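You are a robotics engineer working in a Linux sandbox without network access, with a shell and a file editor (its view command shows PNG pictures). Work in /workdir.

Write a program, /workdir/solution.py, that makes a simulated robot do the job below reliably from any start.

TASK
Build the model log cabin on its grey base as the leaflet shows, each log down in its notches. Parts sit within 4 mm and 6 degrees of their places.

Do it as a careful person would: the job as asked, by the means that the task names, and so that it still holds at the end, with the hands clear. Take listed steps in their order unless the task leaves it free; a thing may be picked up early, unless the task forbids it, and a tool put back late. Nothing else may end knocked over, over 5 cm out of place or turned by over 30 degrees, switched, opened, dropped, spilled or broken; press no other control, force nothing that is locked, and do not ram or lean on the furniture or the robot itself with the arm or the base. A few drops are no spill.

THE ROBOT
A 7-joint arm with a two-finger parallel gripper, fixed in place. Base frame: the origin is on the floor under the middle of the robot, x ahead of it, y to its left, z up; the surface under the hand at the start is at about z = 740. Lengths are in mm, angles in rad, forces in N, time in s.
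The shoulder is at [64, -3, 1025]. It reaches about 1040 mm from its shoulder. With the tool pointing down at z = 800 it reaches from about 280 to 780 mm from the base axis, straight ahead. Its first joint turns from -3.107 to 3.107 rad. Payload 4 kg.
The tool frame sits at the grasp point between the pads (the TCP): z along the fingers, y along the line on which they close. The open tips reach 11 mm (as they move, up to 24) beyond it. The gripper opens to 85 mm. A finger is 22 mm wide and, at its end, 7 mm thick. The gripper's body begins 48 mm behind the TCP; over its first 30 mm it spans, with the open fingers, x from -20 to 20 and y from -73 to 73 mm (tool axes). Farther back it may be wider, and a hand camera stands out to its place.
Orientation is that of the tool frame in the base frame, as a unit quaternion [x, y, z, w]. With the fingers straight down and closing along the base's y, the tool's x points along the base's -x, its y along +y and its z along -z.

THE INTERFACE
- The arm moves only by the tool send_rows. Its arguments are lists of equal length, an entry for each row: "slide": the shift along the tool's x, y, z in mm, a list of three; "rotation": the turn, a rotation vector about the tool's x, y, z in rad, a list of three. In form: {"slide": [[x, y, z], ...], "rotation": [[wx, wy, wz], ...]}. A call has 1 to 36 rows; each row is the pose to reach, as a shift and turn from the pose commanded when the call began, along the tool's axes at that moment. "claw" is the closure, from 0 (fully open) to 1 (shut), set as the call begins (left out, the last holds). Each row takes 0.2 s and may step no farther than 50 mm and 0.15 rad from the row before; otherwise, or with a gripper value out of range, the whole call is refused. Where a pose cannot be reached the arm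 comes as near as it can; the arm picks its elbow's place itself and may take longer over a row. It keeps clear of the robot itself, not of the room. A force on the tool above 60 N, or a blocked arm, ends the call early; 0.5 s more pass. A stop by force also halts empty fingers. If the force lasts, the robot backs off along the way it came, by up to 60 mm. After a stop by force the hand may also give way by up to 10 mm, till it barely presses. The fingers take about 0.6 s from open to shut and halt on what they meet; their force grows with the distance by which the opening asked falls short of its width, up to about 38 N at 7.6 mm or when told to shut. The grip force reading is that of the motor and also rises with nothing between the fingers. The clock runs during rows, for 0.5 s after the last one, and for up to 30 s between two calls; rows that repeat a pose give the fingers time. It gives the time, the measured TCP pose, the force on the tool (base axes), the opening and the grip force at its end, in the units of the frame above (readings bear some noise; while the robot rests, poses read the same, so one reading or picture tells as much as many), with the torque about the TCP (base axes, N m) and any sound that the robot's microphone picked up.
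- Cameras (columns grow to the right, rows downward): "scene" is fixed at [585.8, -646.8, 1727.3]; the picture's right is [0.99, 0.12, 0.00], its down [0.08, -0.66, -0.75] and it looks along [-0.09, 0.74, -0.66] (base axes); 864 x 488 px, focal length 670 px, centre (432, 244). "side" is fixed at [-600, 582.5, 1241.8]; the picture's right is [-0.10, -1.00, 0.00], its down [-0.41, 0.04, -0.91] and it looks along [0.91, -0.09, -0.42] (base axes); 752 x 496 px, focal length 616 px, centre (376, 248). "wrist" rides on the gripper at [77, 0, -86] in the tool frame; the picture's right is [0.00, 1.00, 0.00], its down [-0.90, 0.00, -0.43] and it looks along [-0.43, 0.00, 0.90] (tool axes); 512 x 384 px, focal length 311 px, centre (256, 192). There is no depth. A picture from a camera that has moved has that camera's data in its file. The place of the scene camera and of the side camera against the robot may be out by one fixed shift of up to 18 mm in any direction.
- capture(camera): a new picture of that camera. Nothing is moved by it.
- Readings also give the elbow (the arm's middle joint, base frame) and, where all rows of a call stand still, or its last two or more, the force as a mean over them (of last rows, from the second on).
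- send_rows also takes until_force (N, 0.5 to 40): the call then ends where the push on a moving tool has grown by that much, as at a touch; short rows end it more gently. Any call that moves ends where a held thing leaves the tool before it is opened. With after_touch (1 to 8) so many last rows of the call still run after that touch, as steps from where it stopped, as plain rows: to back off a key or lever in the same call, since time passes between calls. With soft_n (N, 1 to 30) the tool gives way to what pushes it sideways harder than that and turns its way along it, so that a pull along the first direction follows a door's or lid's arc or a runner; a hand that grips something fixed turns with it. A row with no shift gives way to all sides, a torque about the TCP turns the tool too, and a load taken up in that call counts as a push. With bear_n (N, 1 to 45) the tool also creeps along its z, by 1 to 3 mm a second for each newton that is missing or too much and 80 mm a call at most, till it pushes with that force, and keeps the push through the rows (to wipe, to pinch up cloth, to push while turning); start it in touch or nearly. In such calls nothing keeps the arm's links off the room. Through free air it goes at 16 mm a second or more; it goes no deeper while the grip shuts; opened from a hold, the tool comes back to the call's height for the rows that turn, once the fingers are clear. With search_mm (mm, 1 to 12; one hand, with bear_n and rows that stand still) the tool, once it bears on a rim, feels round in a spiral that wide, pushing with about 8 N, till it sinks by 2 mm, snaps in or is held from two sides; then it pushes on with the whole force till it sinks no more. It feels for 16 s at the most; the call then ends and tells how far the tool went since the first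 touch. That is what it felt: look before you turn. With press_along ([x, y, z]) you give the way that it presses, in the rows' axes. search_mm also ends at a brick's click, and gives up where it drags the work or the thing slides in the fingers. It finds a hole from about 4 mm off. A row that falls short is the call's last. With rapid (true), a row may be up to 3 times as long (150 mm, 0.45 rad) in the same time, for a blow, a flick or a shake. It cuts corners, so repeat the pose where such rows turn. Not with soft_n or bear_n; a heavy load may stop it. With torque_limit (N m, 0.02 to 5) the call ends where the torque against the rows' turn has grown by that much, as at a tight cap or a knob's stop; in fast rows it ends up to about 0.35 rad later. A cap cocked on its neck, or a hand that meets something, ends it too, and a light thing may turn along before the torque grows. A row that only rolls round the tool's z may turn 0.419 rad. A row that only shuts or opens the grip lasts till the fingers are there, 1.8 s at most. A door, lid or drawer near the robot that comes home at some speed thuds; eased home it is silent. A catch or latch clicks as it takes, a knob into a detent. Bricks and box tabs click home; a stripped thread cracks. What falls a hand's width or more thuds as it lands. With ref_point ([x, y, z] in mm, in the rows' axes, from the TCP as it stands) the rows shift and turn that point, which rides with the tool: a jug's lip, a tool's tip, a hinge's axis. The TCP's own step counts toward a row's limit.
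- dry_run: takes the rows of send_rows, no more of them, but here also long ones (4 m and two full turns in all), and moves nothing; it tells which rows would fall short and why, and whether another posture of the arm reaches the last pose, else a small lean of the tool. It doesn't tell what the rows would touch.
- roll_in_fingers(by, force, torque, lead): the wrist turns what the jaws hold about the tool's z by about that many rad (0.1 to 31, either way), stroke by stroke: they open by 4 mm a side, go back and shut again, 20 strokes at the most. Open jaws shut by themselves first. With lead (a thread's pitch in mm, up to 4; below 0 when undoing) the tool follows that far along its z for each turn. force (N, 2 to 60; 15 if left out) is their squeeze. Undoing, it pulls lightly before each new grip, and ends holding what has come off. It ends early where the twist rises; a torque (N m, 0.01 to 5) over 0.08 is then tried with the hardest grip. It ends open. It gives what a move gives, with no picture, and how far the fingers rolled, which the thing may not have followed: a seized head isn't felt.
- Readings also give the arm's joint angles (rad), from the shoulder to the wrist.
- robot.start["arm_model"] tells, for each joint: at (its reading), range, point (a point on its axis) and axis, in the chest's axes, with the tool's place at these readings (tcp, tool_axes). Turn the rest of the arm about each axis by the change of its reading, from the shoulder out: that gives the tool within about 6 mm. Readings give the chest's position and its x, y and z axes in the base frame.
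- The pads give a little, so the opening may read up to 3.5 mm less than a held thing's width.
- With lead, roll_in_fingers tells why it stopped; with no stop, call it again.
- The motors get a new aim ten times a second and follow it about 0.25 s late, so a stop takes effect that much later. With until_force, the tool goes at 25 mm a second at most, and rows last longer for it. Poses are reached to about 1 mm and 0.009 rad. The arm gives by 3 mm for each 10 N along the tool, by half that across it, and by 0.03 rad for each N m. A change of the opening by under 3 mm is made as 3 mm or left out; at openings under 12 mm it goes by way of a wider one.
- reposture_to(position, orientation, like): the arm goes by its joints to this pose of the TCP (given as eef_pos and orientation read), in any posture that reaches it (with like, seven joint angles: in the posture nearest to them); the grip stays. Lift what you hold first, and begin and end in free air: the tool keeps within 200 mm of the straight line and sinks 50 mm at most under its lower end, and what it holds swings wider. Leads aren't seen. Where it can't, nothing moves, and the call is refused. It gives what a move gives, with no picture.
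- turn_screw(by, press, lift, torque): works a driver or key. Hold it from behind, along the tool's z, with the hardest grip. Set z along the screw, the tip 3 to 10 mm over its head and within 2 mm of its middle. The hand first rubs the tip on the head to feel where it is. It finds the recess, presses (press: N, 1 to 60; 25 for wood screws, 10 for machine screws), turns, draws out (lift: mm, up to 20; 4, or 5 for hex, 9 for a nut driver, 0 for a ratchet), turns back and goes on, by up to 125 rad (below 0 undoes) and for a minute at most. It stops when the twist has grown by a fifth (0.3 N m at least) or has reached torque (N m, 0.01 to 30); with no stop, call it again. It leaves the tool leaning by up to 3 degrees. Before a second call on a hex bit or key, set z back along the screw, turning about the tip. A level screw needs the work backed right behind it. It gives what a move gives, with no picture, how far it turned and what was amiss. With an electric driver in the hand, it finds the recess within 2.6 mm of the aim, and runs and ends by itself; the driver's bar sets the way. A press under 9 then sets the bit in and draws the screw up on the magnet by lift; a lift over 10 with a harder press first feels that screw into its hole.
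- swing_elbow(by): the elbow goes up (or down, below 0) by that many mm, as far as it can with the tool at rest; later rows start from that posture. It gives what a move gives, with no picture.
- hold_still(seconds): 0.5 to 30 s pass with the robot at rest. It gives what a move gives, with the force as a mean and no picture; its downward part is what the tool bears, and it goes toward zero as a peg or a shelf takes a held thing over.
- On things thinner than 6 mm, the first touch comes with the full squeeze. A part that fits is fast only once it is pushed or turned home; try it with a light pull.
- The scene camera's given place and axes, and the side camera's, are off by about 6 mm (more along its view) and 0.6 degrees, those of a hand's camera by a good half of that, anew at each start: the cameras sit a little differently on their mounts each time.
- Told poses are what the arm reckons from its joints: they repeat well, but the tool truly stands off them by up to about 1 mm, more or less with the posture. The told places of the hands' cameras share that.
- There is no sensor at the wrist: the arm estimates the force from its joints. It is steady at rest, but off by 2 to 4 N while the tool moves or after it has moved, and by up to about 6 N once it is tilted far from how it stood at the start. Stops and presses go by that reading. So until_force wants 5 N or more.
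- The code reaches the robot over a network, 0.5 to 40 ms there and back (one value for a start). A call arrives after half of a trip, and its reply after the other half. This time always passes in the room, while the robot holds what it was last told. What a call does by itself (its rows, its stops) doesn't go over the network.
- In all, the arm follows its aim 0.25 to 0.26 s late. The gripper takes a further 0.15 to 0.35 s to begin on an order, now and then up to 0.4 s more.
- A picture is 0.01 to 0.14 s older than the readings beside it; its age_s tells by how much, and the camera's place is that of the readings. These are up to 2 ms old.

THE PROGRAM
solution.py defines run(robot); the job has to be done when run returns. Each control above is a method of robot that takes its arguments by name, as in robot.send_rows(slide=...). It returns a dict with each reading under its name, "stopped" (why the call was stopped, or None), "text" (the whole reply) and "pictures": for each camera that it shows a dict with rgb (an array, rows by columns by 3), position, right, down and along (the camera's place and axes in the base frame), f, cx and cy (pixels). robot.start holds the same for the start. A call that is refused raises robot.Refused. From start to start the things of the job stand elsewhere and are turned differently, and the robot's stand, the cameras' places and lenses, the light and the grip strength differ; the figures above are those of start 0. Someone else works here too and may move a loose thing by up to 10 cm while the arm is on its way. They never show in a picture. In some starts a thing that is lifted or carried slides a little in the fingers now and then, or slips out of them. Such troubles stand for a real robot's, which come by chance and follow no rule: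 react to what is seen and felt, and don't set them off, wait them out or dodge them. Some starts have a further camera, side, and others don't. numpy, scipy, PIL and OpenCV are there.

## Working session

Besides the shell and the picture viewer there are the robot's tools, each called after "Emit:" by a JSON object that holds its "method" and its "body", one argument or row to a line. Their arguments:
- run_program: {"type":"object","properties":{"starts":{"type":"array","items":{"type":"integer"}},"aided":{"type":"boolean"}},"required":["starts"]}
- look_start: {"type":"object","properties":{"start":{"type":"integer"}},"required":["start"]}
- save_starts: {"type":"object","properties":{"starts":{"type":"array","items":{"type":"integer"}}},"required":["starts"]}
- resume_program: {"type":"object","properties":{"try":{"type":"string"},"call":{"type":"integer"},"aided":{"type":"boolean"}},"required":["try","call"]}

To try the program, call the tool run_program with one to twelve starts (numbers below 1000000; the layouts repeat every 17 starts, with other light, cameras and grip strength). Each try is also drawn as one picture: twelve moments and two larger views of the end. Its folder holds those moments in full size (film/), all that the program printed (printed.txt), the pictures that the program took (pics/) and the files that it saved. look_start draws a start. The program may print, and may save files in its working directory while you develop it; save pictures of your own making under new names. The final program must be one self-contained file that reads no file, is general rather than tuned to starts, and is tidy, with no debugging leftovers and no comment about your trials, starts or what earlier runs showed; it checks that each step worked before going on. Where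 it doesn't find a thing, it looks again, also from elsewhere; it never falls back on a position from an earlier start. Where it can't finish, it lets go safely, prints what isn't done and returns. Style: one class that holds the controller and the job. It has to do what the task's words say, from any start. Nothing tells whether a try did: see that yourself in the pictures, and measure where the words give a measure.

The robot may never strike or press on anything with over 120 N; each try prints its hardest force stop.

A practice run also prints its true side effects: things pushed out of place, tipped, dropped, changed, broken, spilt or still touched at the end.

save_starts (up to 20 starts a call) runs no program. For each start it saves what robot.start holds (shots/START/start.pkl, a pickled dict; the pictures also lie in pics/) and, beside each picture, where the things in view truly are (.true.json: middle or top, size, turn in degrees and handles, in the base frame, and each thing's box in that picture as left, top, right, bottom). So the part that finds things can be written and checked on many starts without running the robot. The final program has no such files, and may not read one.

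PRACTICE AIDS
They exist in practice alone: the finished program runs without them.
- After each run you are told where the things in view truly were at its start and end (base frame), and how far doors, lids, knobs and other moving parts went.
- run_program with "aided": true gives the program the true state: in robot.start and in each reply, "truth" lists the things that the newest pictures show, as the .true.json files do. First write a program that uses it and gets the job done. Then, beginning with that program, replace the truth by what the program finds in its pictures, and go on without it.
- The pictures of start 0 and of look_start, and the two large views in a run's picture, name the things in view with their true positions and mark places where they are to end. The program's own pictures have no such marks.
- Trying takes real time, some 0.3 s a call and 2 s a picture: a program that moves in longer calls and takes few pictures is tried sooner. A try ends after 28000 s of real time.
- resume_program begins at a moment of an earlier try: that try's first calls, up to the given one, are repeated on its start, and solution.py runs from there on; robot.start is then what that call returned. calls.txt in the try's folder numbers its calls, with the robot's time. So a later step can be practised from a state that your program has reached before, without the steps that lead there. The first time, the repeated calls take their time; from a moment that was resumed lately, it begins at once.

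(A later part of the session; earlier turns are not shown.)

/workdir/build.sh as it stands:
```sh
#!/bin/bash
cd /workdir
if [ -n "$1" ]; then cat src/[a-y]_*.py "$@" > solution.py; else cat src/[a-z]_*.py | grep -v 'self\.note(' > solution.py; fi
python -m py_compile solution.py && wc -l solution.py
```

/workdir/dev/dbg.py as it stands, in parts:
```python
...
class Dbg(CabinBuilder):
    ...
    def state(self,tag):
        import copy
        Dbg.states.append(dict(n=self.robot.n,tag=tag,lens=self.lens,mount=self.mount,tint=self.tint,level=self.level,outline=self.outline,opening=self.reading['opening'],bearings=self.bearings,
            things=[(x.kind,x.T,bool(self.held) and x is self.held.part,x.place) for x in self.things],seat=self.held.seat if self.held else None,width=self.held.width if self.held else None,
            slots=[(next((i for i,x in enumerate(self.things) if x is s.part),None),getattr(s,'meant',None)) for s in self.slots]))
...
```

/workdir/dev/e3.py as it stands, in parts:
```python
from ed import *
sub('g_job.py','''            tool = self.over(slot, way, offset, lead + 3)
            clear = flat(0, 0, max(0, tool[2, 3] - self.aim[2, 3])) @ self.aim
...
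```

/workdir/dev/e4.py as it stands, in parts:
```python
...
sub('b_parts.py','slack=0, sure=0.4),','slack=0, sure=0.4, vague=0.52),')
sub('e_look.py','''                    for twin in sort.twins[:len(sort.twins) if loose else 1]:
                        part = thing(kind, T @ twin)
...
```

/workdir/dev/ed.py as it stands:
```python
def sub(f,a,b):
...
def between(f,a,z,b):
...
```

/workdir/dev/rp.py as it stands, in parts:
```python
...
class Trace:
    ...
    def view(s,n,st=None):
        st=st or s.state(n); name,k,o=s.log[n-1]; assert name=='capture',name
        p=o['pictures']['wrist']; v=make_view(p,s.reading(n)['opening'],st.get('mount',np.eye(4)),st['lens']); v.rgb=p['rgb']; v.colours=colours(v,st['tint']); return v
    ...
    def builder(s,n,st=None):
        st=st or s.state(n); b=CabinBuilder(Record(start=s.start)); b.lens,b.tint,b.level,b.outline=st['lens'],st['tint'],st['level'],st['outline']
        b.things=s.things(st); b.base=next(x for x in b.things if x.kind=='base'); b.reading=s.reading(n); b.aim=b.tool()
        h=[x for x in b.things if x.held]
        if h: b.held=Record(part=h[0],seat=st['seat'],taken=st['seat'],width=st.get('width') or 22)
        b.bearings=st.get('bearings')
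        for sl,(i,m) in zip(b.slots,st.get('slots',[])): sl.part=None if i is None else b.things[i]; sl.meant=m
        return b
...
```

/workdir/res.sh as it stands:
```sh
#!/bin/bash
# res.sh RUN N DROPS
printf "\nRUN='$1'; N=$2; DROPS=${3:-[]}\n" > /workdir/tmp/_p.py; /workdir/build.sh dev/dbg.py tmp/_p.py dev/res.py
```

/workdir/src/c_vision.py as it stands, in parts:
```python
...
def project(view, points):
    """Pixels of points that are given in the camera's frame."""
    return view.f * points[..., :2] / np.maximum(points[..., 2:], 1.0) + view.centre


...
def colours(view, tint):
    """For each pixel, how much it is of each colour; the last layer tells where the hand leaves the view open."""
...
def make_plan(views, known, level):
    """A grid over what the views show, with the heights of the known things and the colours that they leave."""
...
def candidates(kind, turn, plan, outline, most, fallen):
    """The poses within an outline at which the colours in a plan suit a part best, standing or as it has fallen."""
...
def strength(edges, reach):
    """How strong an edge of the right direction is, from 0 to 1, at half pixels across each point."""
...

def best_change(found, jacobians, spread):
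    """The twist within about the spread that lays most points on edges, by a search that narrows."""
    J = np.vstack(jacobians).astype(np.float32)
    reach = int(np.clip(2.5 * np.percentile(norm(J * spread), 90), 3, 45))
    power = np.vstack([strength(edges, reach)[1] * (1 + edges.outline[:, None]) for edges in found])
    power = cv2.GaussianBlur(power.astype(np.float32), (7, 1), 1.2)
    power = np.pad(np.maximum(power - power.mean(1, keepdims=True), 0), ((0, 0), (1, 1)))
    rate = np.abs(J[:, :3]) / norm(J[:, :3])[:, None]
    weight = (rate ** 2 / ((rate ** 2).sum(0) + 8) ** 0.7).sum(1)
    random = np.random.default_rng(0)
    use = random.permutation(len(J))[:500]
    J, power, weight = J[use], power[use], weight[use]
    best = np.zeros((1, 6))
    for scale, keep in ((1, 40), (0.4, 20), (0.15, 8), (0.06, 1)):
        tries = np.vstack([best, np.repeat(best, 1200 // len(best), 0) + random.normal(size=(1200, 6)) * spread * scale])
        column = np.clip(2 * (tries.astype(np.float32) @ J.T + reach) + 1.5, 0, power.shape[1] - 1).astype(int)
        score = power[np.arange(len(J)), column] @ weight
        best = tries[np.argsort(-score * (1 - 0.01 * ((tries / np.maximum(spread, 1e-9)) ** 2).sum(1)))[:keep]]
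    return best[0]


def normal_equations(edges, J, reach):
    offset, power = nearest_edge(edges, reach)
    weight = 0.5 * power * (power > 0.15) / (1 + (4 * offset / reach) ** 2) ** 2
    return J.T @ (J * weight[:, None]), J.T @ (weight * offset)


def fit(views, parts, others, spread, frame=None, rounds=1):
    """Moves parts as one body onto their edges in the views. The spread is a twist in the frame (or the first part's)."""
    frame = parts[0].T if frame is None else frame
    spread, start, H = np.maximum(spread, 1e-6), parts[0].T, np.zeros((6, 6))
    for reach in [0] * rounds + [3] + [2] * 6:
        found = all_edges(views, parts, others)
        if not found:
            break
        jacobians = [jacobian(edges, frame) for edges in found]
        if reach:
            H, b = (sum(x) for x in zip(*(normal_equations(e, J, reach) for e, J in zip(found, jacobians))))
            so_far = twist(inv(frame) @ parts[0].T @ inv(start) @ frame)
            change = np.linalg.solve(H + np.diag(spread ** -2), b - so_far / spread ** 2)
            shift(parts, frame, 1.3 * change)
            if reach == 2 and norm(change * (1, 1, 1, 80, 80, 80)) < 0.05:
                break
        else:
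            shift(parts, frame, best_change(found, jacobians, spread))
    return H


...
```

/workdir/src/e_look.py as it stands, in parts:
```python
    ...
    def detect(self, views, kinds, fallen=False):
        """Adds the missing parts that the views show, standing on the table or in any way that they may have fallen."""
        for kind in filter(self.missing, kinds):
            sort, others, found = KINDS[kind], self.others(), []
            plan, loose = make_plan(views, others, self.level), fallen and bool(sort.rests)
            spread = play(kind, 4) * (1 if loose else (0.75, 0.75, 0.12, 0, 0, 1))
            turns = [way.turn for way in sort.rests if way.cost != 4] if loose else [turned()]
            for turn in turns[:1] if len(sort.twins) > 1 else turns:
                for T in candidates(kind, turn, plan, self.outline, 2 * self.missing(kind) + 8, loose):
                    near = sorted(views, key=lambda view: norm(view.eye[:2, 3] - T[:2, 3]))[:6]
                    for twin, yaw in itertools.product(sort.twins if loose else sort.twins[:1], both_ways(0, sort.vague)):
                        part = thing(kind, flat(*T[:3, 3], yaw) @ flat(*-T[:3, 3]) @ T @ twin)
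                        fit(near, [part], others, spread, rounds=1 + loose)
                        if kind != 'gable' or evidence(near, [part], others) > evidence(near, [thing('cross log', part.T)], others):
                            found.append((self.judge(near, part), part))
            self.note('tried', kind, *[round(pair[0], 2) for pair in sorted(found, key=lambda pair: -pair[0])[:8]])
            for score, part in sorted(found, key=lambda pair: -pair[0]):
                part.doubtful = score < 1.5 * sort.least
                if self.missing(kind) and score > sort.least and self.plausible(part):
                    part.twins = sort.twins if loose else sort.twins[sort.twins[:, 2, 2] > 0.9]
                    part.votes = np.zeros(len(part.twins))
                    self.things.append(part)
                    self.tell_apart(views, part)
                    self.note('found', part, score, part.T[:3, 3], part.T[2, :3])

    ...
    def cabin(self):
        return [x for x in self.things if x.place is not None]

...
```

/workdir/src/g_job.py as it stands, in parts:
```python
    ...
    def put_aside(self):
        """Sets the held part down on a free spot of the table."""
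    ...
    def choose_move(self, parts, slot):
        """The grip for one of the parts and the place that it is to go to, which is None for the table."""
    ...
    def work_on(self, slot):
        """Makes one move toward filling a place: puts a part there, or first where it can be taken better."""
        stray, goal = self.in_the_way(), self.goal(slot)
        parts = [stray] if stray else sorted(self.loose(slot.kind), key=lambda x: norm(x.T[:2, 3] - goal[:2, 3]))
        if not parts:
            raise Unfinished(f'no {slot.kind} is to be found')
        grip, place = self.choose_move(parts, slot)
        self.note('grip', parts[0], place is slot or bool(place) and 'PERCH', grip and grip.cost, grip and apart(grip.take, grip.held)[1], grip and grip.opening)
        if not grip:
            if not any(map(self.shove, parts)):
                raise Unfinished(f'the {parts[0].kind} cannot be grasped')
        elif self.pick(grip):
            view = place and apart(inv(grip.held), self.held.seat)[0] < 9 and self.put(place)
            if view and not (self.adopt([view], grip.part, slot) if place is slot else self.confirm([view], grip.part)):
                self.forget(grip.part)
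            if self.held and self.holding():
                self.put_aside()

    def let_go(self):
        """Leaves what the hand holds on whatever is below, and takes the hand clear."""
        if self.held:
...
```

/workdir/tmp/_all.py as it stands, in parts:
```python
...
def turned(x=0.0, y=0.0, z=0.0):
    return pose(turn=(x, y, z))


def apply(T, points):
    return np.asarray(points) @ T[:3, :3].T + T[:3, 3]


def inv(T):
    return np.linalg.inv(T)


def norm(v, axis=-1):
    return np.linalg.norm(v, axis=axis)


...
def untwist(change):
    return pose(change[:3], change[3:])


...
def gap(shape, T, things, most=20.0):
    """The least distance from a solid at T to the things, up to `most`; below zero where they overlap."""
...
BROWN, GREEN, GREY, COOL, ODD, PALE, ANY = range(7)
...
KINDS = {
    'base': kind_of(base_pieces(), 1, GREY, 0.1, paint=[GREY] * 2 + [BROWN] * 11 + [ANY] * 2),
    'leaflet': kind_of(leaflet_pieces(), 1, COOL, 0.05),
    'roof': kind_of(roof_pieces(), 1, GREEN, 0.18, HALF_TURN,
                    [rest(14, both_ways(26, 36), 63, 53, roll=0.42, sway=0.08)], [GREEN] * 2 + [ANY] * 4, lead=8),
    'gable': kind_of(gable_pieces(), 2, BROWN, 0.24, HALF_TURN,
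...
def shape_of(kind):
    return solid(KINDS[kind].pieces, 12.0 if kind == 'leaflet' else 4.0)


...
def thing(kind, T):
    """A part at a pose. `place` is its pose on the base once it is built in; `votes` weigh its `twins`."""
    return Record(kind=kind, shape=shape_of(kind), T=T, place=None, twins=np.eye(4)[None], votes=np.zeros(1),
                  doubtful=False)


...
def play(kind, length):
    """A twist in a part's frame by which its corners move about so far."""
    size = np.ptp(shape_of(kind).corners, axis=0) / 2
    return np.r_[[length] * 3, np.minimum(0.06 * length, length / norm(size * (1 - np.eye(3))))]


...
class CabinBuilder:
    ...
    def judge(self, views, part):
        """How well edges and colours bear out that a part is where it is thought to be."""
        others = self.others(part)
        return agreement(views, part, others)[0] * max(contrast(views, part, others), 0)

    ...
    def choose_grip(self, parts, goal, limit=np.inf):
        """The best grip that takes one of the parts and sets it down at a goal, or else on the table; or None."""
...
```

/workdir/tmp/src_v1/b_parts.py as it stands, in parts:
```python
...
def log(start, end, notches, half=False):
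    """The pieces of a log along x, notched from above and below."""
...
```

```bash
cd /workdir/dev && cat lib.py | head -40; cat ed.py; python - <<'E'
from ed import *
between('c_vision.py','def best_change(','def normal_equations','''def best_twist(score, spread):
    """The twist within about the spread that scores best, by a search that narrows."""
    random, best = np.random.default_rng(0), np.zeros((1, 6))
    for scale, keep in ((1, 40), (0.4, 20), (0.15, 8), (0.06, 1)):
        steps = random.normal(size=(1200, 6)) * spread * scale
        tries = np.vstack([best, np.repeat(best, len(steps) // len(best), 0) + steps])
        best = tries[np.argsort(-score(tries) * (1 - 0.01 * ((tries / spread) ** 2).sum(1)))[:keep]]
    return best[0]


def onto_edges(found, jacobians, spread):
    """The twist within about the spread that lays most points on edges."""
    J = np.vstack(jacobians).astype(np.float32)
    reach = int(np.clip(2.5 * np.percentile(norm(J * spread), 90), 3, 45))
    power = np.vstack([strength(edges, reach)[1] * (1 + edges.outline[:, None]) for edges in found])
    power = cv2.GaussianBlur(power.astype(np.float32), (7, 1), 1.2)
    power = np.pad(np.maximum(power - power.mean(1, keepdims=True), 0), ((0, 0), (1, 1)))
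    rate = np.abs(J[:, :3]) / norm(J[:, :3])[:, None]
    weight = (rate ** 2 / ((rate ** 2).sum(0) + 8) ** 0.7).sum(1)
    use = np.random.default_rng(0).permutation(len(J))[:500]
    J, power, weight = J[use], power[use], weight[use]

    def score(tries):
        column = np.clip(2 * (tries.astype(np.float32) @ J.T + reach) + 1.5, 0, power.shape[1] - 1).astype(int)
        return power[np.arange(len(J)), column] @ weight

    return best_twist(score, spread)


def onto_colour(plan, kind, T):
    """The pose near T, resting or not, at which a part's outline lies best within its colour in all views."""
    points, colour = shape_of(kind).points[::4], KINDS[kind].colour
    points = points[np.abs(points[:, 1]) > 15]
    maps = [cv2.blur(2 * layers[..., colour] - layers[..., ANY], (5, 5)) for layers in plan.colours]

    def score(tries):
        moved = (0.94 * points) @ Rotation.from_rotvec(-tries[:, 3:]).as_matrix() + tries[:, None, :3]
        pixels = (project(view, apply(inv(view.eye) @ T, moved)).astype(np.float32) for view in plan.views)
        return sum(cv2.remap(shown, pixel, None, cv2.INTER_LINEAR).sum(1) for shown, pixel in zip(maps, pixels))

    return T @ untwist(best_twist(score, np.array([25, 25, 25, 0.3, 0.3, 0.3])))


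''')
sub('c_vision.py','best_change(found, jacobians, spread))','onto_edges(found, jacobians, spread))')
E
cd .. && ./build.sh dev/dbg.py && cd dev && cat > t40.py <<'E'
from rp import *
import time
t=Trace('020_start30')
for n,k in((398,4),(453,27),(482,4),(537,27),(625,4)):
    st=t.state(n,'SEARCH'); b=t.builder(n,st)
    ns=[i for i in range(n,0,-1) if t.log[i-1][0]=='capture'][:k]; views=[t.view(i,st) for i in ns]
    others=b.others(); plan=make_plan(views,others,b.level); t0=time.time()
    C=candidates('roof',turned(),plan,b.outline,10,True); print(n,len(C),time.time()-t0)
    for T in C[:6]:
        t0=time.time(); near=sorted(views,key=lambda v:norm(v.eye[:2,3]-T[:2,3]))[:6]
        P=onto_colour(plan,'roof',T); t1=time.time()-t0; p=thing('roof',P); fit(near,[p],others,play('roof',4),rounds=2)
        print('  ',T[:3,3].round(),P[:3,3].round(),p.T[:3,3].round(),p.T[2,:3].round(2),round(b.judge(near,p),2),round(gap(p.shape,p.T,others),1),round(t1,2))
E
python t40.py
```

```text
import os; os.environ["OMP_NUM_THREADS"]=os.environ["OPENBLAS_NUM_THREADS"]="1"
import sys,pickle,time,json,glob; sys.path.insert(0,'/workdir/dev')
open('/workdir/tmp/_all.py','w').write(''.join(open(f).read() for f in sorted(glob.glob('/workdir/src/[a-y]_*.py'))))
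exec(compile(open('/workdir/tmp/_all.py').read(),'/workdir/tmp/_all.py','exec'))
from mont import mont
cv2.setNumThreads(0); np.set_printoptions(suppress=True,precision=2,linewidth=170)
def drawv(view,rgb,parts,others=None,k=2):
    im=cv2.resize(rgb,None,fx=k,fy=k,interpolation=cv2.INTER_CUBIC)
    im=np.clip(255*(im/230.)**.8,0,255).astype(np.uint8)
    for e in all_edges([view],parts,parts if others is None else others):
        r,w=nearest_edge(e,2)
        for u,t,rr,ww in zip(e.pixel,e.tangent,r,w):
            p=(u+.5)*k-.5; cv2.line(im,tuple(np.round((p-t*k*.6)*16).astype(int)),tuple(np.round((p+t*k*.6)*16).astype(int)),(0,255,255) if abs(rr)<.9 and ww>.15 else (255,0,255),1,cv2.LINE_AA,4)
    return im
def truth(k):
    T={}
    for f in glob.glob(f'/workdir/shots/{k%17}/pics/*.true.json'):
        for t in json.load(open(f))['things']: T[(t['name'],tuple(t['centre']))]=t
    return list(T.values())
def load(fn,calib=True):
    pics,n,start=pickle.load(open(fn,'rb'))[:3]
    b=CabinBuilder(Record(start=start)); A=[make_view(p,o,np.eye(4)) for p,o in pics]
    for v,(p,o) in zip(A,pics): v.rgb=p['rgb']
    V=A[:n]; b.find_table(V); b.detect(V,('base','leaflet','roof')); close=A[n:n+5]
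    for v in close: v.colours=colours(v,b.tint)
    b.base=b.things[0]
    useful = close + sorted(V, key=lambda view: norm(view.eye[:2, 3] - b.base.T[:2, 3]))[:5]
    for _ in range(3):
        b.lens=calibrate(useful,b.base,b.lens)
        for v in A: v.eye=v.told@b.lens
        if calib>1: print(twist(b.lens)*[1,1,1,1e3,1e3,1e3],b.base.T[:3,3],np.array([agreement([v],b.base,[])[0] for v in useful]))
    b.level=b.base.T[2,3]; b.things=[b.base]
    return b,V,close
def sub(f,a,b):
    f='/workdir/'+(f if '/' in f else 'src/'+f); s=open(f).read(); assert s.count(a)==1,(f,s.count(a),a); open(f,'w').write(s.replace(a,b))
def between(f,a,z,b):
    f='/workdir/'+(f if '/' in f else 'src/'+f); s=open(f).read(); assert s.count(a)==1,(f,s.count(a),a); i=s.index(a); j=s.index(z,i+1) if z else len(s); open(f,'w').write(s[:i]+b+s[j:])
1704 solution.py
398 10 2.011061191558838
   [463. 563. 788.] [466. 538. 800.] [462. 537. 804.] [-0.61 -0.    0.79] 0.5 -1.9 0.07
   [433. 551. 807.] [462. 541. 799.] [462. 537. 804.] [-0.61 -0.    0.79] 0.5 -1.9 0.08
   [457. 515. 819.] [465. 526. 739.] [458. 531. 742.] [0.44 0.5  0.74] 0.02 -6.6 0.07
   [445. 545. 816.] [459. 491. 779.] [457. 487. 775.] [-0.33 -0.71  0.63] 0.04 -3.9 0.07
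   [451. 551. 800.] [463. 541. 794.] [462. 537. 804.] [-0.61 -0.    0.79] 0.5 -2.0 0.07
   [457. 563. 807.] [464. 536. 806.] [462. 537. 804.] [-0.61 -0.    0.79] 0.5 -1.8 0.07
453 10 21.831698656082153
   [462. 521. 800.] [456. 516. 750.] [449. 514. 745.] [-0.47 -0.68  0.57] 0.05 -6.6 0.45
   [456. 503. 813.] [456. 520. 743.] [451. 512. 745.] [0.45 0.64 0.62] 0.06 -6.5 0.44
   [456. 527. 800.] [460. 535. 807.] [462. 537. 804.] [-0.61 -0.    0.79] 0.51 -2.0 0.44
   [468. 539. 814.] [463. 549. 786.] [464. 548. 786.] [-0.75 -0.02  0.66] 0.06 3.3 0.45
   [456. 503. 814.] [462. 521. 760.] [459. 515. 759.] [0.52 0.79 0.32] 0.01 -6.8 0.45
   [462. 551. 788.] [463. 540. 801.] [462. 537. 804.] [-0.61 -0.    0.79] 0.52 -1.9 0.44
482 10 2.193080186843872
   [489. 429. 857.] [484. 423. 778.] [487. 428. 777.] [ 0.4  -0.24  0.88] 0.03 -6.7 0.08
   [459. 471. 837.] [472. 454. 820.] [473. 451. 830.] [-0.18  0.01  0.98] 0.07 -4.2 0.08
   [495. 423. 854.] [487. 427. 778.] [490. 423. 777.] [ 0.38 -0.13  0.91] 0.03 -6.4 0.08
   [375. 465. 801.] [387. 453. 788.] [387. 461. 789.] [0.82 0.32 0.47] 0.01 -6.6 0.07
   [459. 441. 848.] [474. 446. 805.] [480. 446. 813.] [-0.34 -0.17  0.92] 0.02 -6.5 0.07
   [477. 441. 850.] [468. 450. 821.] [473. 452. 828.] [-0.17  0.01  0.99] 0.06 -4.2 0.07
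537 10 22.413921117782593
   [468. 453. 842.] [451. 428. 811.] [457. 431. 810.] [-0.14  0.96  0.24] 0.01 -6.3 0.46
   [492. 435. 856.] [473. 434. 835.] [474. 426. 834.] [-0.61 -0.39  0.69] 0.02 -6.8 0.46
   [456. 465. 793.] [481. 432. 796.] [474. 429. 796.] [-0.69 -0.65  0.31] 0.0 -6.6 0.46
   [450. 459. 793.] [471. 438. 771.] [465. 446. 772.] [-0.34 -0.91  0.25] 0.02 -4.3 0.45
   [456. 441. 848.] [481. 455. 835.] [484. 464. 849.] [-0.1  -0.88  0.46] 0.02 -7.1 0.49
   [474. 417. 860.] [441. 435. 847.] [444. 431. 847.] [1.   0.07 0.05] 0.01 -6.9 0.45
625 10 2.1821234226226807
   [482. 444. 857.] [470. 427. 808.] [473. 427. 801.] [ 0.84 -0.2   0.51] 0.03 -6.7 0.08
   [500. 432. 858.] [481. 429. 798.] [481. 436. 792.] [0.52 0.28 0.81] 0.02 -6.4 0.08
   [476. 414. 863.] [441. 425. 829.] [455. 428. 829.] [0.87 0.04 0.49] 0.04 -6.8 0.08
   [470. 450. 842.] [472. 455. 812.] [476. 451. 823.] [-0.17  0.    0.99] 0.05 -5.8 0.08
   [386. 468. 807.] [428. 432. 808.] [434. 438. 807.] [ 0.85 -0.23  0.47] 0.03 -6.6 0.07
   [488. 438. 876.] [474. 469. 835.] [479. 473. 838.] [-0.5   0.4   0.77] 0.03 -2.1 0.08
```

```bash
cd /workdir/dev && cat > t41.py <<'E'
from rp import *
import time
def onto_colour(plan, kind, T):
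    sort=KINDS[kind]
    pieces=[p for p,c in zip(sort.pieces,sort.paint) if c==sort.colour]
    maps=[cv2.resize(2*l[...,sort.colour]-l[...,ANY],None,fx=.25,fy=.25,interpolation=cv2.INTER_AREA) for l in plan.colours]
    def score(tries):
        out=np.zeros(len(tries))
        moved=np.array(pieces)[None]@Rotation.from_rotvec(-tries[:,3:]).as_matrix()[:,None]+tries[:,None,None,:3]
        for view,m in zip(plan.views,maps):
            px=(2*project(view,apply(inv(view.eye)@T,moved))).astype(np.int32)
            for i,P in enumerate(px):
                mask=np.zeros(m.shape,np.uint8)
                for q in P: cv2.fillConvexPoly(mask,cv2.convexHull(q),1,shift=3)
                out[i]+=m[mask>0].sum()
        return out
    return T @ untwist(best_twist(score, np.array([25, 25, 25, 0.3, 0.3, 0.3])))
t=Trace('020_start30')
for n,k in((398,4),(482,4),(537,27),(625,4)):
    st=t.state(n,'SEARCH'); b=t.builder(n,st)
    ns=[i for i in range(n,0,-1) if t.log[i-1][0]=='capture'][:k]; views=[t.view(i,st) for i in ns]
    others=b.others(); plan=make_plan(views,others,b.level); t0=time.time()
    C=candidates('roof',turned(),plan,b.outline,10,True); print(n,len(C),time.time()-t0)
    for T in C[:5]:
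        near=sorted(views,key=lambda v:norm(v.eye[:2,3]-T[:2,3]))[:6]; pl=make_plan(near,others,b.level);t0=time.time(); 
        P=onto_colour(pl,'roof',T); t1=time.time()-t0; p=thing('roof',P); fit(near,[p],others,play('roof',4),rounds=2)
        q=thing('roof',T); fit(near,[q],others,play('roof',14),rounds=3); fit(near,[q],others,play('roof',4),rounds=1)
        print('  ',T[:3,3].round(),P[:3,3].round(),p.T[:3,3].round(),p.T[2,:3].round(2),round(b.judge(near,p),2),round(gap(p.shape,p.T,others),1),round(t1,2),'| wide',q.T[:3,3].round(),round(b.judge(near,q),2))
E
python t41.py
```

```text
398 10 2.3127613067626953
   [463. 563. 788.] [464. 537. 798.] [462. 537. 804.] [-0.61 -0.    0.79] 0.5 -1.9 0.37 | wide [462. 537. 804.] 0.5
   [433. 551. 807.] [463. 530. 800.] [463. 535. 801.] [-0.58  0.    0.82] 0.26 -2.0 0.35 | wide [431. 545. 797.] 0.06
   [457. 515. 819.] [461. 530. 768.] [461. 531. 760.] [0.36 0.32 0.88] 0.04 -5.0 0.35 | wide [483. 500. 813.] 0.05
   [445. 545. 816.] [464. 523. 794.] [455. 530. 791.] [-0.45 -0.01  0.89] 0.07 -9.6 0.35 | wide [477. 510. 807.] 0.04
   [451. 551. 800.] [463. 535. 801.] [462. 537. 804.] [-0.61 -0.    0.79] 0.5 -1.8 0.35 | wide [462. 537. 804.] 0.5
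482 10 2.2201437950134277
   [489. 429. 857.] [476. 441. 812.] [477. 444. 810.] [-0.55 -0.09  0.83] 0.03 -3.5 0.38 | wide [505. 450. 843.] 0.02
   [459. 471. 837.] [474. 453. 843.] [475. 452. 848.] [-0.13  0.25  0.96] 0.47 -1.2 0.38 | wide [475. 452. 848.] 0.47
   [495. 423. 854.] [479. 436. 808.] [481. 434. 804.] [-0.52 -0.07  0.85] 0.04 -6.1 0.45 | wide [527. 410. 827.] 0.05
   [375. 465. 801.] [442. 435. 827.] [441. 440. 823.] [ 0.5  -0.6   0.62] 0.04 -6.8 0.38 | wide [369. 469. 800.] 0.08
   [459. 441. 848.] [474. 450. 838.] [475. 452. 848.] [-0.13  0.25  0.96] 0.46 -1.3 0.39 | wide [475. 458. 867.] 0.05
537 10 25.681859016418457
   [468. 453. 842.] [474. 454. 840.] [475. 452. 849.] [-0.13  0.25  0.96] 0.53 -1.1 0.52 | wide [475. 452. 849.] 0.53
   [492. 435. 856.] [467. 446. 842.] [471. 443. 837.] [-0.57  0.05  0.82] 0.03 -6.1 0.59 | wide [516. 448. 869.] 0.04
   [456. 465. 793.] [464. 445. 817.] [465. 447. 811.] [-0.47 -0.09  0.88] 0.04 -5.2 0.51 | wide [452. 447. 789.] 0.04
   [450. 459. 793.] [465. 441. 830.] [464. 448. 832.] [ 0.22 -0.22  0.95] 0.06 -5.7 0.52 | wide [461. 509. 814.] 0.05
   [456. 441. 848.] [475. 453. 845.] [475. 452. 849.] [-0.13  0.25  0.96] 0.54 -1.2 0.52 | wide [475. 452. 849.] 0.54
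625 10 2.3287672996520996
   [482. 444. 857.] [477. 440. 799.] [475. 437. 795.] [-0.48 -0.31  0.82] 0.04 -6.0 0.38 | wide [503. 444. 831.] 0.02
   [500. 432. 858.] [475. 441. 811.] [477. 438. 812.] [-0.6   0.01  0.8 ] 0.04 -4.3 0.39 | wide [504. 442. 821.] 0.03
   [476. 414. 863.] [481. 433. 800.] [482. 437. 801.] [-0.44 -0.16  0.89] 0.04 -3.3 0.38 | wide [491. 387. 864.] 0.05
   [470. 450. 842.] [474. 453. 844.] [475. 452. 848.] [-0.12  0.25  0.96] 0.47 -1.3 0.38 | wide [475. 452. 848.] 0.47
   [386. 468. 807.] [450. 456. 817.] [462. 449. 819.] [ 0.42 -0.31  0.85] 0.02 -6.3 0.36 | wide [405. 485. 807.] 0.03
```

```bash
cd /workdir/dev && python - <<'E'
from ed import *
between('c_vision.py','def onto_colour(','def normal_equations','''def onto_colour(views, part):
    """Moves a part whose colour is its own alone, in any way, till it covers most of that colour in the views."""
    sort = KINDS[part.kind]
    pieces = np.array([piece for piece, paint in zip(sort.pieces, sort.paint) if paint == sort.colour])
    maps = [cv2.resize(2 * view.colours[..., sort.colour] - view.open * 0.8, None, fx=0.25, fy=0.25,
                       interpolation=cv2.INTER_AREA) for view in views]

    def covered(shown, outlines):
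        mask = np.zeros(shown.shape, np.uint8)
        for outline in outlines.astype(np.int32):
            cv2.fillConvexPoly(mask, cv2.convexHull(outline), 1, shift=2)
        return shown[mask > 0].sum()

    def score(tries):
        moved = pieces @ Rotation.from_rotvec(-tries[:, 3:]).as_matrix()[:, None] + tries[:, None, None, :3]
        return np.sum([[covered(shown, outlines) for outlines in project(view, apply(inv(view.eye) @ part.T, moved))]
                       for view, shown in zip(views, maps)], axis=0)

    part.T = part.T @ untwist(best_twist(score, np.array([25, 25, 25, 0.3, 0.3, 0.3])))


''')
sub('e_look.py','''                        fit(near, [part], others, spread, rounds=1 + loose)
''','''                        if loose and kind == 'roof':
                            onto_colour(near, part)
                        fit(near, [part], others, spread, rounds=1 + loose)
''')
sub('g_job.py','''        grip, place = self.choose_move(parts, slot)
''','''        on_cabin = bool(stray) and gap(stray.shape, stray.T, self.cabin()) < 4
        grip, place = (self.choose_grip(parts, None), None) if on_cabin else self.choose_move(parts, slot)
''')
sub('g_job.py','''                self.put_aside()

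''','''                self.put_aside()
            self.shaken = self.shaken or on_cabin

''')
E
cat > t42.py <<'E'
from rp import *
import time
t=Trace('020_start30')
for n,k in((398,4),(482,4),(625,4)):
    st=t.state(n,'SEARCH'); b=t.builder(n,st); b.note=lambda *a: print('  ',*[x.kind if hasattr(x,'kind') else x for x in a])
    ns=[i for i in range(n,0,-1) if t.log[i-1][0]=='capture'][:k]; views=[t.view(i,st) for i in ns]
    t0=time.time(); b.detect(views,KINDS,True); print(n,time.time()-t0)
E
python t42.py; cd ..; ./res.sh 019_start30 376 "[('roof',0.45),('roof',None),('roof',0.62),('roof',None),('roof',None),('chimney',0.9)]"
```

```text
   tried roof 0.5 0.5 0.5 0.5 0.5 0.49 0.04 0.04
   found roof 0.5006179485133576 [461.67 536.96 803.89] [-0.61 -0.    0.79]
398 10.408291101455688
   tried roof 0.47 0.47 0.47 0.07 0.05 0.05 0.04 0.04
   found roof 0.46806716063606846 [475.05 452.31 848.37] [-0.13  0.25  0.96]
482 14.213971376419067
   tried roof 0.47 0.47 0.47 0.09 0.08 0.05 0.05 0.04
   found roof 0.4688467549534724 [474.97 452.26 848.19] [-0.12  0.25  0.96]
625 10.193424463272095
1751 solution.py
```

Emit:
{"method": "resume_program", "body": {
  "try": "019_start30",
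  "call": 376,
  "aided": true
}}

```text
start 30: the program ran to its end; ended at 1690 s after 676 calls; force stops 0; side effects: none; picture: runs/021_start30/film.png
truly, at the start (base frame, mm): cabin base middle [477.0, 425.0, 752.0], turned -50.0 degrees; cabin door middle [381.0, 233.0, 767.0], turned -56.0 degrees; cross log middle [253.0, 423.0, 751.0], turned 45.0 degrees; cross log middle [204.0, 451.0, 751.0], turned 53.0 degrees; long log middle [494.0, 117.0, 751.0], turned -46.0 degrees; short log middle [637.0, 9.0, 751.0], turned 97.0 degrees; short log middle [894.0, 92.0, 751.0], turned 139.0 degrees; cross log middle [196.0, 514.0, 751.0], turned 44.0 degrees; cross log middle [141.0, 534.0, 751.0], turned 44.0 degrees; long log middle [536.0, 132.0, 751.0], turned -45.0 degrees; short log middle [663.0, -110.0, 751.0], turned -55.0 degrees; short log middle [790.0, -63.0, 751.0], turned -2.0 degrees; cross log middle [77.0, 624.0, 751.0], turned -165.0 degrees; cross log middle [-5.0, 692.0, 751.0], turned 41.0 degrees; long log middle [580.0, 196.0, 751.0], turned -40.0 degrees; long log middle [679.0, 215.0, 751.0], turned 119.0 degrees
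truly, at the end (base frame, mm): cabin base middle [477.0, 425.0, 752.0], turned -50.0 degrees; cabin door middle [445.0, 399.0, 781.0], turned -50.0 degrees; cross log middle [437.0, 483.0, 765.0], turned 40.0 degrees; cross log middle [527.0, 376.0, 765.0], turned 40.0 degrees; long log middle [519.0, 460.0, 820.0], turned 130.0 degrees; short log middle [407.0, 444.0, 776.0], turned 130.0 degrees; short log middle [484.0, 353.0, 798.0], turned -49.0 degrees; cross log middle [437.0, 483.0, 787.0], turned 40.0 degrees; cross log middle [527.0, 376.0, 787.0], turned 40.0 degrees; long log middle [446.0, 398.0, 820.0], turned 130.0 degrees; short log middle [483.0, 354.0, 776.0], turned -50.0 degrees; short log middle [407.0, 444.0, 798.0], turned 130.0 degrees; cross log middle [438.0, 483.0, 809.0], turned -140.0 degrees; cross log middle [527.0, 376.0, 809.0], turned 40.0 degrees; long log middle [519.0, 460.0, 776.0], turned 130.0 degrees; long log middle [519.0, 460.0, 798.0], turned -50.0 degrees
Not finished: row 1 steps farther than a row can; nothing moved. Not in place: gable (step 8), beam (step 9), roof (step 10), chimney (step 11).
```

```bash
cd /workdir && cut -c1-150 runs/021_start30/log.txt | head -150
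```

```text
376 0s start
377 2s grip roof True 0.38 0.0 24
378 3s   elbow 1301.1 1322.0 1327.71 0.64 None
384 6s    send None err [ 0.6   0.35  0.94  0.09 -0.01  0.21] F [-0.3, -1.3, -0.9] open 14.0
386 7s  held 0.64 [ 0.22  0.18  0.17 -0.    0.02  0.14]
387 10s DROP roof [378.18 608.52 897.85]
389 12s    send None err [ 0.64  0.47  0.38 -0.01 -0.03  0.05] F [-0.5, 0.3, -0.5] open 0.0
389 12s FORGET roof [402.98 580.37 897.4 ]
398 16s SEARCH 4 ['roof']
398 18s  cabin [ 0.5  -0.03  0.5   0.03 -0.01 -0.08] 0.18 3381
398 19s sits roof 0.09 [-0.06  0.1  -0.11 -0.01 -0.04 -0.04] 0.21
398 26s tried roof 0.47 0.47 0.47 0.47 0.47 0.47 0.47 0.17
398 26s found roof 0.47 [416.51 538.37 802.62] [-0.   -0.72  0.69]
398 26s searched []
398 26s INSPECT
406 35s  cabin [ 0.23  0.07 -0.06  0.02  0.01 -0.03] 0.35 4613
406 35s sits beam 0.15 [ 0.   -0.34 -0.09 -0.48  0.04 -0.13] 0.2
406 35s FORGET beam [481.45 429.47 873.07]
406 35s sits gable 0.46 [-0.24  0.34  0.32  0.12 -0.01 -0.03] 0.35
406 36s sits long log 0.57 [ 0.18 -0.18 -0.15 -1.7   0.09 -0.18] 0.63
414 41s SEARCH 4 ['beam']
414 41s  confirm chimney True [622.07 354.24 759.15] [-0.83  0.2  -0.04  0.01  0.02 -3.01] 0.35
414 44s  cabin [-0.01 -0.04  0.26  0.03 -0.02 -0.03] 0.34 4214
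414 44s sits beam 0.15 [ 0.02 -0.18  0.07 -0.14  0.06  0.05] 0.19
414 49s tried beam 0.1 0.09 0.09 0.04 0.03 0.02 0.0 0.0
414 49s searched ['beam']
469 72s SEARCH 27 ['beam']
469 79s  cabin [-0.14 -0.06  0.73 -0.08  0.01  0.02] 0.33 8615
469 80s sits beam 0.16 [ 0.58 -2.49 -6.06  0.37 -1.45  2.06] 8.54
469 109s tried beam 0.17 0.17 0.16 0.14 0.09 0.06 0.04 0.0
469 109s found beam 0.16 [524.59 378.74 872.63] [-0.22 -0.07  0.97]
469 109s searched []
469 109s INSPECT
477 121s  cabin [ 0.13 -0.02  0.13  0.   -0.03 -0.02] 0.36 3939
477 121s sits long log 0.53 [ 0.25 -0.01 -0.17 -1.04  0.06 -0.14] 0.47
477 122s grip beam False 0.63 0.0 22
479 125s FORGET beam [525.1  379.23 872.64]
488 129s SEARCH 4 ['beam']
488 132s  cabin [-0.11  0.03  0.17  0.02 -0.03 -0.05] 0.35 4465
488 132s sits beam 0.15 [ 0.01 -0.04 -0.07 -0.41 -0.03  0.04] 0.16
488 137s tried beam 0.11 0.03 0.03 0.02 0.02 0.02 0.01 0.01
488 137s searched ['beam']
543 161s SEARCH 27 ['beam']
543 169s  cabin [-0.03 -0.1   0.65 -0.07 -0.    0.01] 0.33 8596
543 170s sits beam 0.18 [ 0.1  -2.31 -6.75  0.6  -1.15  2.35] 8.74
543 199s tried beam 0.19 0.18 0.13 0.1 0.06 0.06 0.04 0.01
543 199s found beam 0.19 [524.22 378.95 873.07] [-0.21  0.08  0.97]
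543 199s searched []
543 200s grip beam False 0.64 0.0 22
549 209s    send None err [-0.48 -0.3  -0.66  0.05 -0.02  0.16] F [-1.5, -0.8, -0.7] open 12.4
551 211s  held 0.29 [ 0.17  0.44 -0.6  -0.03 -1.96  0.13]
551 211s ASIDE
553 216s  held 0.19 [ 0.   -0.07 -0.02 -0.01 -0.   -0.09]
557 218s  confirm beam False [525.55 240.79 745.13] [0. 0. 0. 0. 0. 0.] 0.07
557 218s FORGET beam [525.55 240.79 745.13]
565 221s SEARCH 4 ['beam']
565 225s tried beam 0.33 0.33 0.11 0.1 0.1 0.08 0.08 0.06
565 225s found beam 0.33 [543.95 251.14 746.41] [ 0.   -0.03  1.  ]
565 225s searched []
565 225s INSPECT
573 231s  cabin [ 0.11  0.01  0.09 -0.   -0.01 -0.01] 0.36 4279
573 232s sits gable 0.51 [ 0.36  0.22  0.5   0.25 -0.21  0.01] 0.82
573 232s grip beam True 0.15 0.0 22
579 236s    send None err [-0.21  0.21 -0.04 -0.17  0.09 -0.05] F [-0.9, 0.1, -1.5] open 12.0
581 237s  held 0.42 [-0.    0.04 -0.02 -0.02  0.01  0.01]
584 243s  held 0.59 [ 0.    0.1   0.02  0.04 -0.01  0.05]
584 243s  cabin [ 0.16  0.23  0.37 -0.02 -0.01  0.03] 0.37 644
586 244s  held 0.6 [ 0.    0.07  0.01 -0.   -0.01  0.07]
586 245s  cabin [ 0.13 -0.32  0.32 -0.   -0.   -0.01] 0.36 560
588 247s  held 0.57 [ 0.    0.04  0.01 -0.01 -0.01  0.08]
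588 247s  down 0.0 0.0 -0.17 -0.17 0.12
591 249s  cabin [-0.2   0.09  0.02 -0.01 -0.01  0.01] 0.38 771
591 250s sits beam 0.43 [ 0.29  0.62 -0.25  5.23  0.01  0.08] 0.83
591 250s grip roof True 0.19 0.0 24
597 254s    send None err [-0.28 -0.37 -0.64 -0.07 -0.28  0.03] F [-0.8, -2.8, -2.5] open 14.0
599 255s  held 0.58 [-0.27  0.05  0.09 -0.17  0.06  0.05]
601 261s  held 0.61 [-0.43 -0.01  0.16 -0.18  0.08  0.05]
601 261s  cabin [ 0.  0.  0.  0.  0. -0.] 0.27 50
603 262s  held 0.59 [-0.41  0.03  0.12 -0.16  0.07  0.03]
603 262s  cabin [ 0.  0.  0.  0.  0. -0.] 0.23 50
604 263s    send None err [-0.72  0.2  -4.    0.04  0.37  0.05] F [-0.5, -0.3, 4.1] open 14.0
605 263s  held 0.59 [-0.38  0.07  0.1  -0.13  0.06  0.02]
605 263s  down 0.0 0.0 4.07 3.87 4.7
608 265s  held 0.59 [-0.41  0.07  0.13 -0.13  0.07  0.03]
608 265s  cabin [ 0.  0.  0.  0.  0. -0.] 0.35 51
609 266s    send None err [-0.18  0.75 -4.17  0.18  0.32 -0.05] F [-0.7, -1.3, 4.7] open 14.0
610 267s  held 0.59 [-0.36  0.1   0.13 -0.11  0.03  0.01]
610 267s  down 1.1 0.0 4.21 4.08 4.89
613 269s  held 0.6 [-0.39  0.09  0.15 -0.1   0.06  0.02]
613 269s  cabin [ 0.  0.  0.  0.  0. -0.] 0.34 49
614 269s    send None err [-0.44  0.39 -3.91 -0.05  0.32  0.06] F [0.4, -2.0, 4.8] open 14.0
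615 270s  held 0.64 [-0.37  0.1   0.29 -0.1   0.1  -0.01]
615 270s  down -1.1 0.0 4.24 4.25 4.89
618 272s  held 0.63 [-0.35  0.1   0.25 -0.09  0.09 -0.01]
618 272s  cabin [ 0.  0.  0.  0.  0. -0.] 0.24 49
619 273s    send None err [ 0.07  0.05 -4.08  0.01  0.39 -0.02] F [-1.2, -0.9, 4.1] open 14.0
620 273s  held 0.61 [-0.28  0.14  0.14 -0.    0.05  0.02]
620 273s  down 0.0 1.2 4.23 3.97 4.71
623 275s  held 0.6 [-0.27  0.14  0.12  0.    0.04  0.03]
623 275s  cabin [ 0.  0.  0.  0.  0. -0.] 0.22 49
624 276s    send None err [ 0.01  0.4  -3.85 -0.42  0.43  0.05] F [0.0, -0.4, 5.2] open 14.0
625 277s  held 0.66 [-0.26  0.29  0.69  0.13  0.01  0.03]
625 277s  down 0.0 -1.2 3.78 4.16 5.4
628 278s  held 0.61 [-0.26  0.12  0.13 -0.03  0.03  0.03]
628 278s  cabin [ 0.  0.  0.  0.  0. -0.] 0.26 51
629 279s    send None err [-0.18  0.06 -3.88  0.07  0.46 -0.05] F [-0.2, -1.2, 2.9] open 14.0
630 280s  held 0.65 [-0.25  0.37  0.71  0.18  0.    0.02]
630 280s  down 1.1 1.2 3.82 4.22 5.37
633 282s  held 0.6 [-0.24  0.17  0.1   0.03  0.02  0.02]
633 282s  cabin [ 0.  0.  0.  0.  0. -0.] 0.15 49
634 283s    send None err [-0.18  0.66 -3.86 -0.23  0.51 -0.04] F [-0.6, 0.8, 2.8] open 14.0
635 283s  held 0.61 [-0.2   0.08  0.11 -0.02  0.01  0.06]
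635 283s  down 1.1 -1.2 3.92 3.71 5.21
638 285s  held 0.62 [-0.19  0.09  0.12 -0.02  0.    0.05]
638 285s  cabin [ 0.  0.  0.  0.  0. -0.] 0.22 49
639 286s    send None err [-0.38 -0.37 -3.98  0.13  0.33 -0.07] F [-0.2, -0.4, 3.9] open 14.0
640 287s  held 0.67 [-0.17  0.32  0.7   0.2  -0.05  0.07]
640 287s  down -1.1 1.2 3.97 4.37 5.66
643 288s  held 0.62 [-0.19  0.16  0.11  0.06  0.01  0.05]
643 288s  cabin [ 0.  0.  0.  0.  0. -0.] 0.2 49
644 289s    send None err [ 0.33  0.47 -3.77 -0.25  0.41  0.04] F [-0.2, -0.4, 3.5] open 14.0
645 290s  held 0.66 [-0.15  0.31  0.69  0.17 -0.07  0.06]
645 290s  down -1.1 -1.2 4.05 4.42 5.69
648 291s  held 0.67 [-0.16  0.3   0.69  0.16 -0.07  0.06]
648 291s  cabin [ 0.  0.  0.  0.  0. -0.] 0.3 51
649 292s    send None err [ 0.64 -0.08 -4.88  0.17  0.09 -0.09] F [-2.6, -1.3, 3.9] open 14.0
650 293s  held 0.67 [-0.16  0.29  0.72  0.17 -0.05  0.07]
650 293s  down 2.2 0.0 4.82 4.8 5.15
653 295s  held 0.67 [-0.17  0.29  0.7   0.16 -0.06  0.07]
653 295s  cabin [ 0.  0.  0.  0.  0. -0.] 0.21 50
654 296s    send None err [ 0.16  0.24 -4.96  0.17  0.08 -0.25] F [0.6, -1.5, 4.0] open 14.0
655 297s  held 0.66 [-0.16  0.32  0.72  0.19 -0.06  0.06]
655 297s  down -2.2 0.0 4.79 4.74 5.3
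658 298s  held 0.67 [-0.16  0.33  0.72  0.2  -0.05  0.06]
658 298s  cabin [ 0.  0.  0.  0.  0. -0.] 0.29 51
659 299s    send None err [-0.29  0.55 -4.55  0.25  0.17 -0.24] F [-0.8, -1.9, 4.4] open 14.0
660 300s  held 0.67 [ 0.03  0.64  0.63  0.44 -0.2   0.01]
660 300s  down 2.2 1.2 4.37 4.17 5.66
663 302s  held 0.66 [ 0.04  0.65  0.59  0.43 -0.22  0.  ]
663 302s  cabin [ 0.  0.  0.  0.  0. -0.] 0.22 51
664 303s    send None err [-0.68  0.56 -4.45  0.08  0.28 -0.07] F [-0.2, -1.7, 4.4] open 14.0
665 303s  held 0.66 [ 0.06  0.63  0.58  0.4  -0.23 -0.01]
665 303s  down 2.2 -1.2 4.58 4.47 4.99
668 305s  held 0.67 [ 0.04  0.61  0.59  0.39 -0.22  0.  ]
668 305s  cabin [ 0.  0.  0.  0.  0. -0.] 0.29 50
669 307s    send None err [-0.7   0.44 -4.8   0.29  0.29 -0.03] F [-0.5, -0.3, 4.7] open 14.0
670 307s  held 0.67 [ 0.25  1.03  0.47  0.81 -0.47  0.03]
670 307s  down -2.2 1.2 4.86 4.63 6.47
673 309s  held 0.66 [ 0.27  1.02  0.47  0.82 -0.49  0.03]
673 309s  cabin [ 0.  0.  0.  0.  0. -0.] 0.34 50
```

```bash
cd /workdir && cut -c1-150 runs/021_start30/log.txt | tail -n +151 | grep -v -e ' held ' -e 'cabin \[' -e 'send None' -e ' down ' | head -150
```

```text
677 312s ASIDE
678 314s DROP roof [241.74 521.11 948.19]
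679 314s     heard: thud
680 315s FORGET roof [218.88 526.63 948.67]
689 320s SEARCH 4 ['roof']
689 327s tried roof 0.56 0.56 0.56 0.56 0.56 0.05 0.04 0.03
689 327s found roof 0.56 [204.08 533.91 740.14] [ 0. -0.  1.]
689 327s searched []
689 327s INSPECT
697 335s sits beam 0.13 [ 0.02  0.02 -0.09 -0.21  0.01 -0.1 ] 0.12
697 335s FORGET beam [480.94 429.14 872.87]
697 335s sits gable 0.47 [ 0.11  0.11  0.48  0.16 -0.19  0.09] 0.76
697 336s sits gable 0.32 [-2.07 -1.72  6.27  8.54 -0.8   0.28] 9.02
697 336s FORGET gable [436.16 482.6  829.82]
697 336s sits long log 0.48 [ 0.22 -0.23 -0.54 -1.81 -0.03 -0.15] 0.94
697 336s sits cross log 0.23 [1.17 2.5  5.39 4.1  0.01 0.28] 6.19
697 336s FORGET cross log [436.58 482.7  807.82]
705 341s SEARCH 4 ['gable', 'cross log', 'beam']
705 343s sits cross log 0.29 [-0.72 -1.89  4.18 20.49 -0.52  0.29] 9.15
705 349s tried gable 0.39 0.38 0.36 0.35 0.07 0.02
705 349s found gable 0.39 [437.28 478.21 836.28] [0.   1.   0.06]
705 357s tried cross log 0.07 0.06 0.06 0.06 0.05 0.03 0.03 0.03
705 360s tried beam 0.1 0.09 0.08 0.08 0.07 0.05 0.04 0.04
705 360s searched ['cross log', 'beam']
713 367s SEARCH 4 ['cross log', 'beam']
713 375s tried cross log 0.15 0.13 0.13 0.12 0.12 0.12 0.11 0.11
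713 378s tried beam 0.09 0.09 0.08 0.07 0.04 0.02 0.02 0.01
713 378s searched ['cross log', 'beam']
768 403s SEARCH 27 ['cross log', 'beam']
768 409s sits cross log 0.37 [-0.21 -0.67  0.27  1.37 -0.05  0.04] 0.6
768 429s tried cross log 0.16 0.15 0.13 0.12 0.12 0.12 0.11 0.11
768 456s tried beam 0.19 0.17 0.16 0.15 0.14 0.14 0.06 0.04
768 456s found beam 0.16 [544.61 347.14 758.75] [-0.01 -0.19  0.98]
768 456s searched ['cross log']
835 498s SEARCH 33 ['cross log']
835 506s sits cross log 0.4 [ 0.36 -0.92  0.39  0.14 -0.21 -0.11] 0.7
835 506s searched []
835 506s INSPECT
836 508s   elbow 1357.9 1366.0 1392.15 0.67 None
841 513s   elbow 1360.9 1390.0 1394.18 0.42 None
845 518s sits gable 0.48 [ 0.15  0.06  0.55  0.26 -0.14  0.07] 0.78
845 519s grip gable False 8.02 0.0 71
850 524s    send stopped in row 3: the force on the tool chang err [  0.62  -0.07 -25.18  -0.27   0.03   0.1 ] F [-1.5, -0.5, 1.6] open 70.8
850 524s FORGET gable [437.51 478.61 836.55]
859 530s SEARCH 4 ['gable']
859 530s  confirm beam False [545.18 346.57 758.36] [ 0. -0.  0. -0. -0.  0.] 0.01
859 530s FORGET beam [545.18 346.57 758.36]
859 532s sits gable 0.33 [-2.31 -3.54  6.27 -0.59 -0.31  0.42] 6.79
859 539s tried gable 0.38 0.37 0.36 0.34 0.07 0.03
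859 539s found gable 0.38 [437.26 478.07 836.49] [0.01 1.   0.06]
859 543s tried beam 0.08 0.07 0.07 0.07 0.06 0.06 0.04 0.03
859 543s searched ['beam']
867 552s SEARCH 4 ['beam']
867 556s tried beam 0.08 0.08 0.07 0.06 0.04 0.02 0.02 0.02
867 556s searched ['beam']
922 585s SEARCH 27 ['beam']
922 617s tried beam 0.17 0.16 0.16 0.13 0.08 0.03 0.03 0.01
922 617s searched ['beam']
989 656s SEARCH 33 ['beam']
989 691s tried beam 0.21 0.13 0.09 0.07 0.05 0.05 0.04 0.04
989 691s found beam 0.21 [491.76 417.18 866.41] [-0.16  0.03  0.99]
989 691s searched []
989 691s grip beam False 0.14 0.0 22
998 704s ASIDE
1005 714s INSPECT
1006 715s   elbow 1321.1 1339.0 1343.54 0.46 None
1014 722s sits gable 0.48 [ 0.12  0.02  0.42  0.08 -0.06  0.13] 0.51
1014 722s grip gable False 8.02 0.0 71
1022 729s ASIDE
1028 736s  confirm gable True [580.06 165.76 750.14] [-0.26  0.01  1.88  0.01  0.13 -0.01] 0.43
1028 736s INSPECT
1036 744s sits gable 0.47 [ 0.17 -0.03  0.46 -0.1  -0.13  0.18] 0.65
1036 745s sits long log 0.56 [ 0.3  -0.24 -0.4  -1.06 -0.06 -0.06] 0.7
1036 745s grip gable PERCH 4.66 0.0 71
1051 760s end [-1.93 -1.29  1.5  -3.   -0.8   0.26] 739.13 1689.9 ['gable']
```

```bash
cd /workdir/dev && python rp.py 021_start30 1.2 402 406 569 573
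```

```text
(no output)
```

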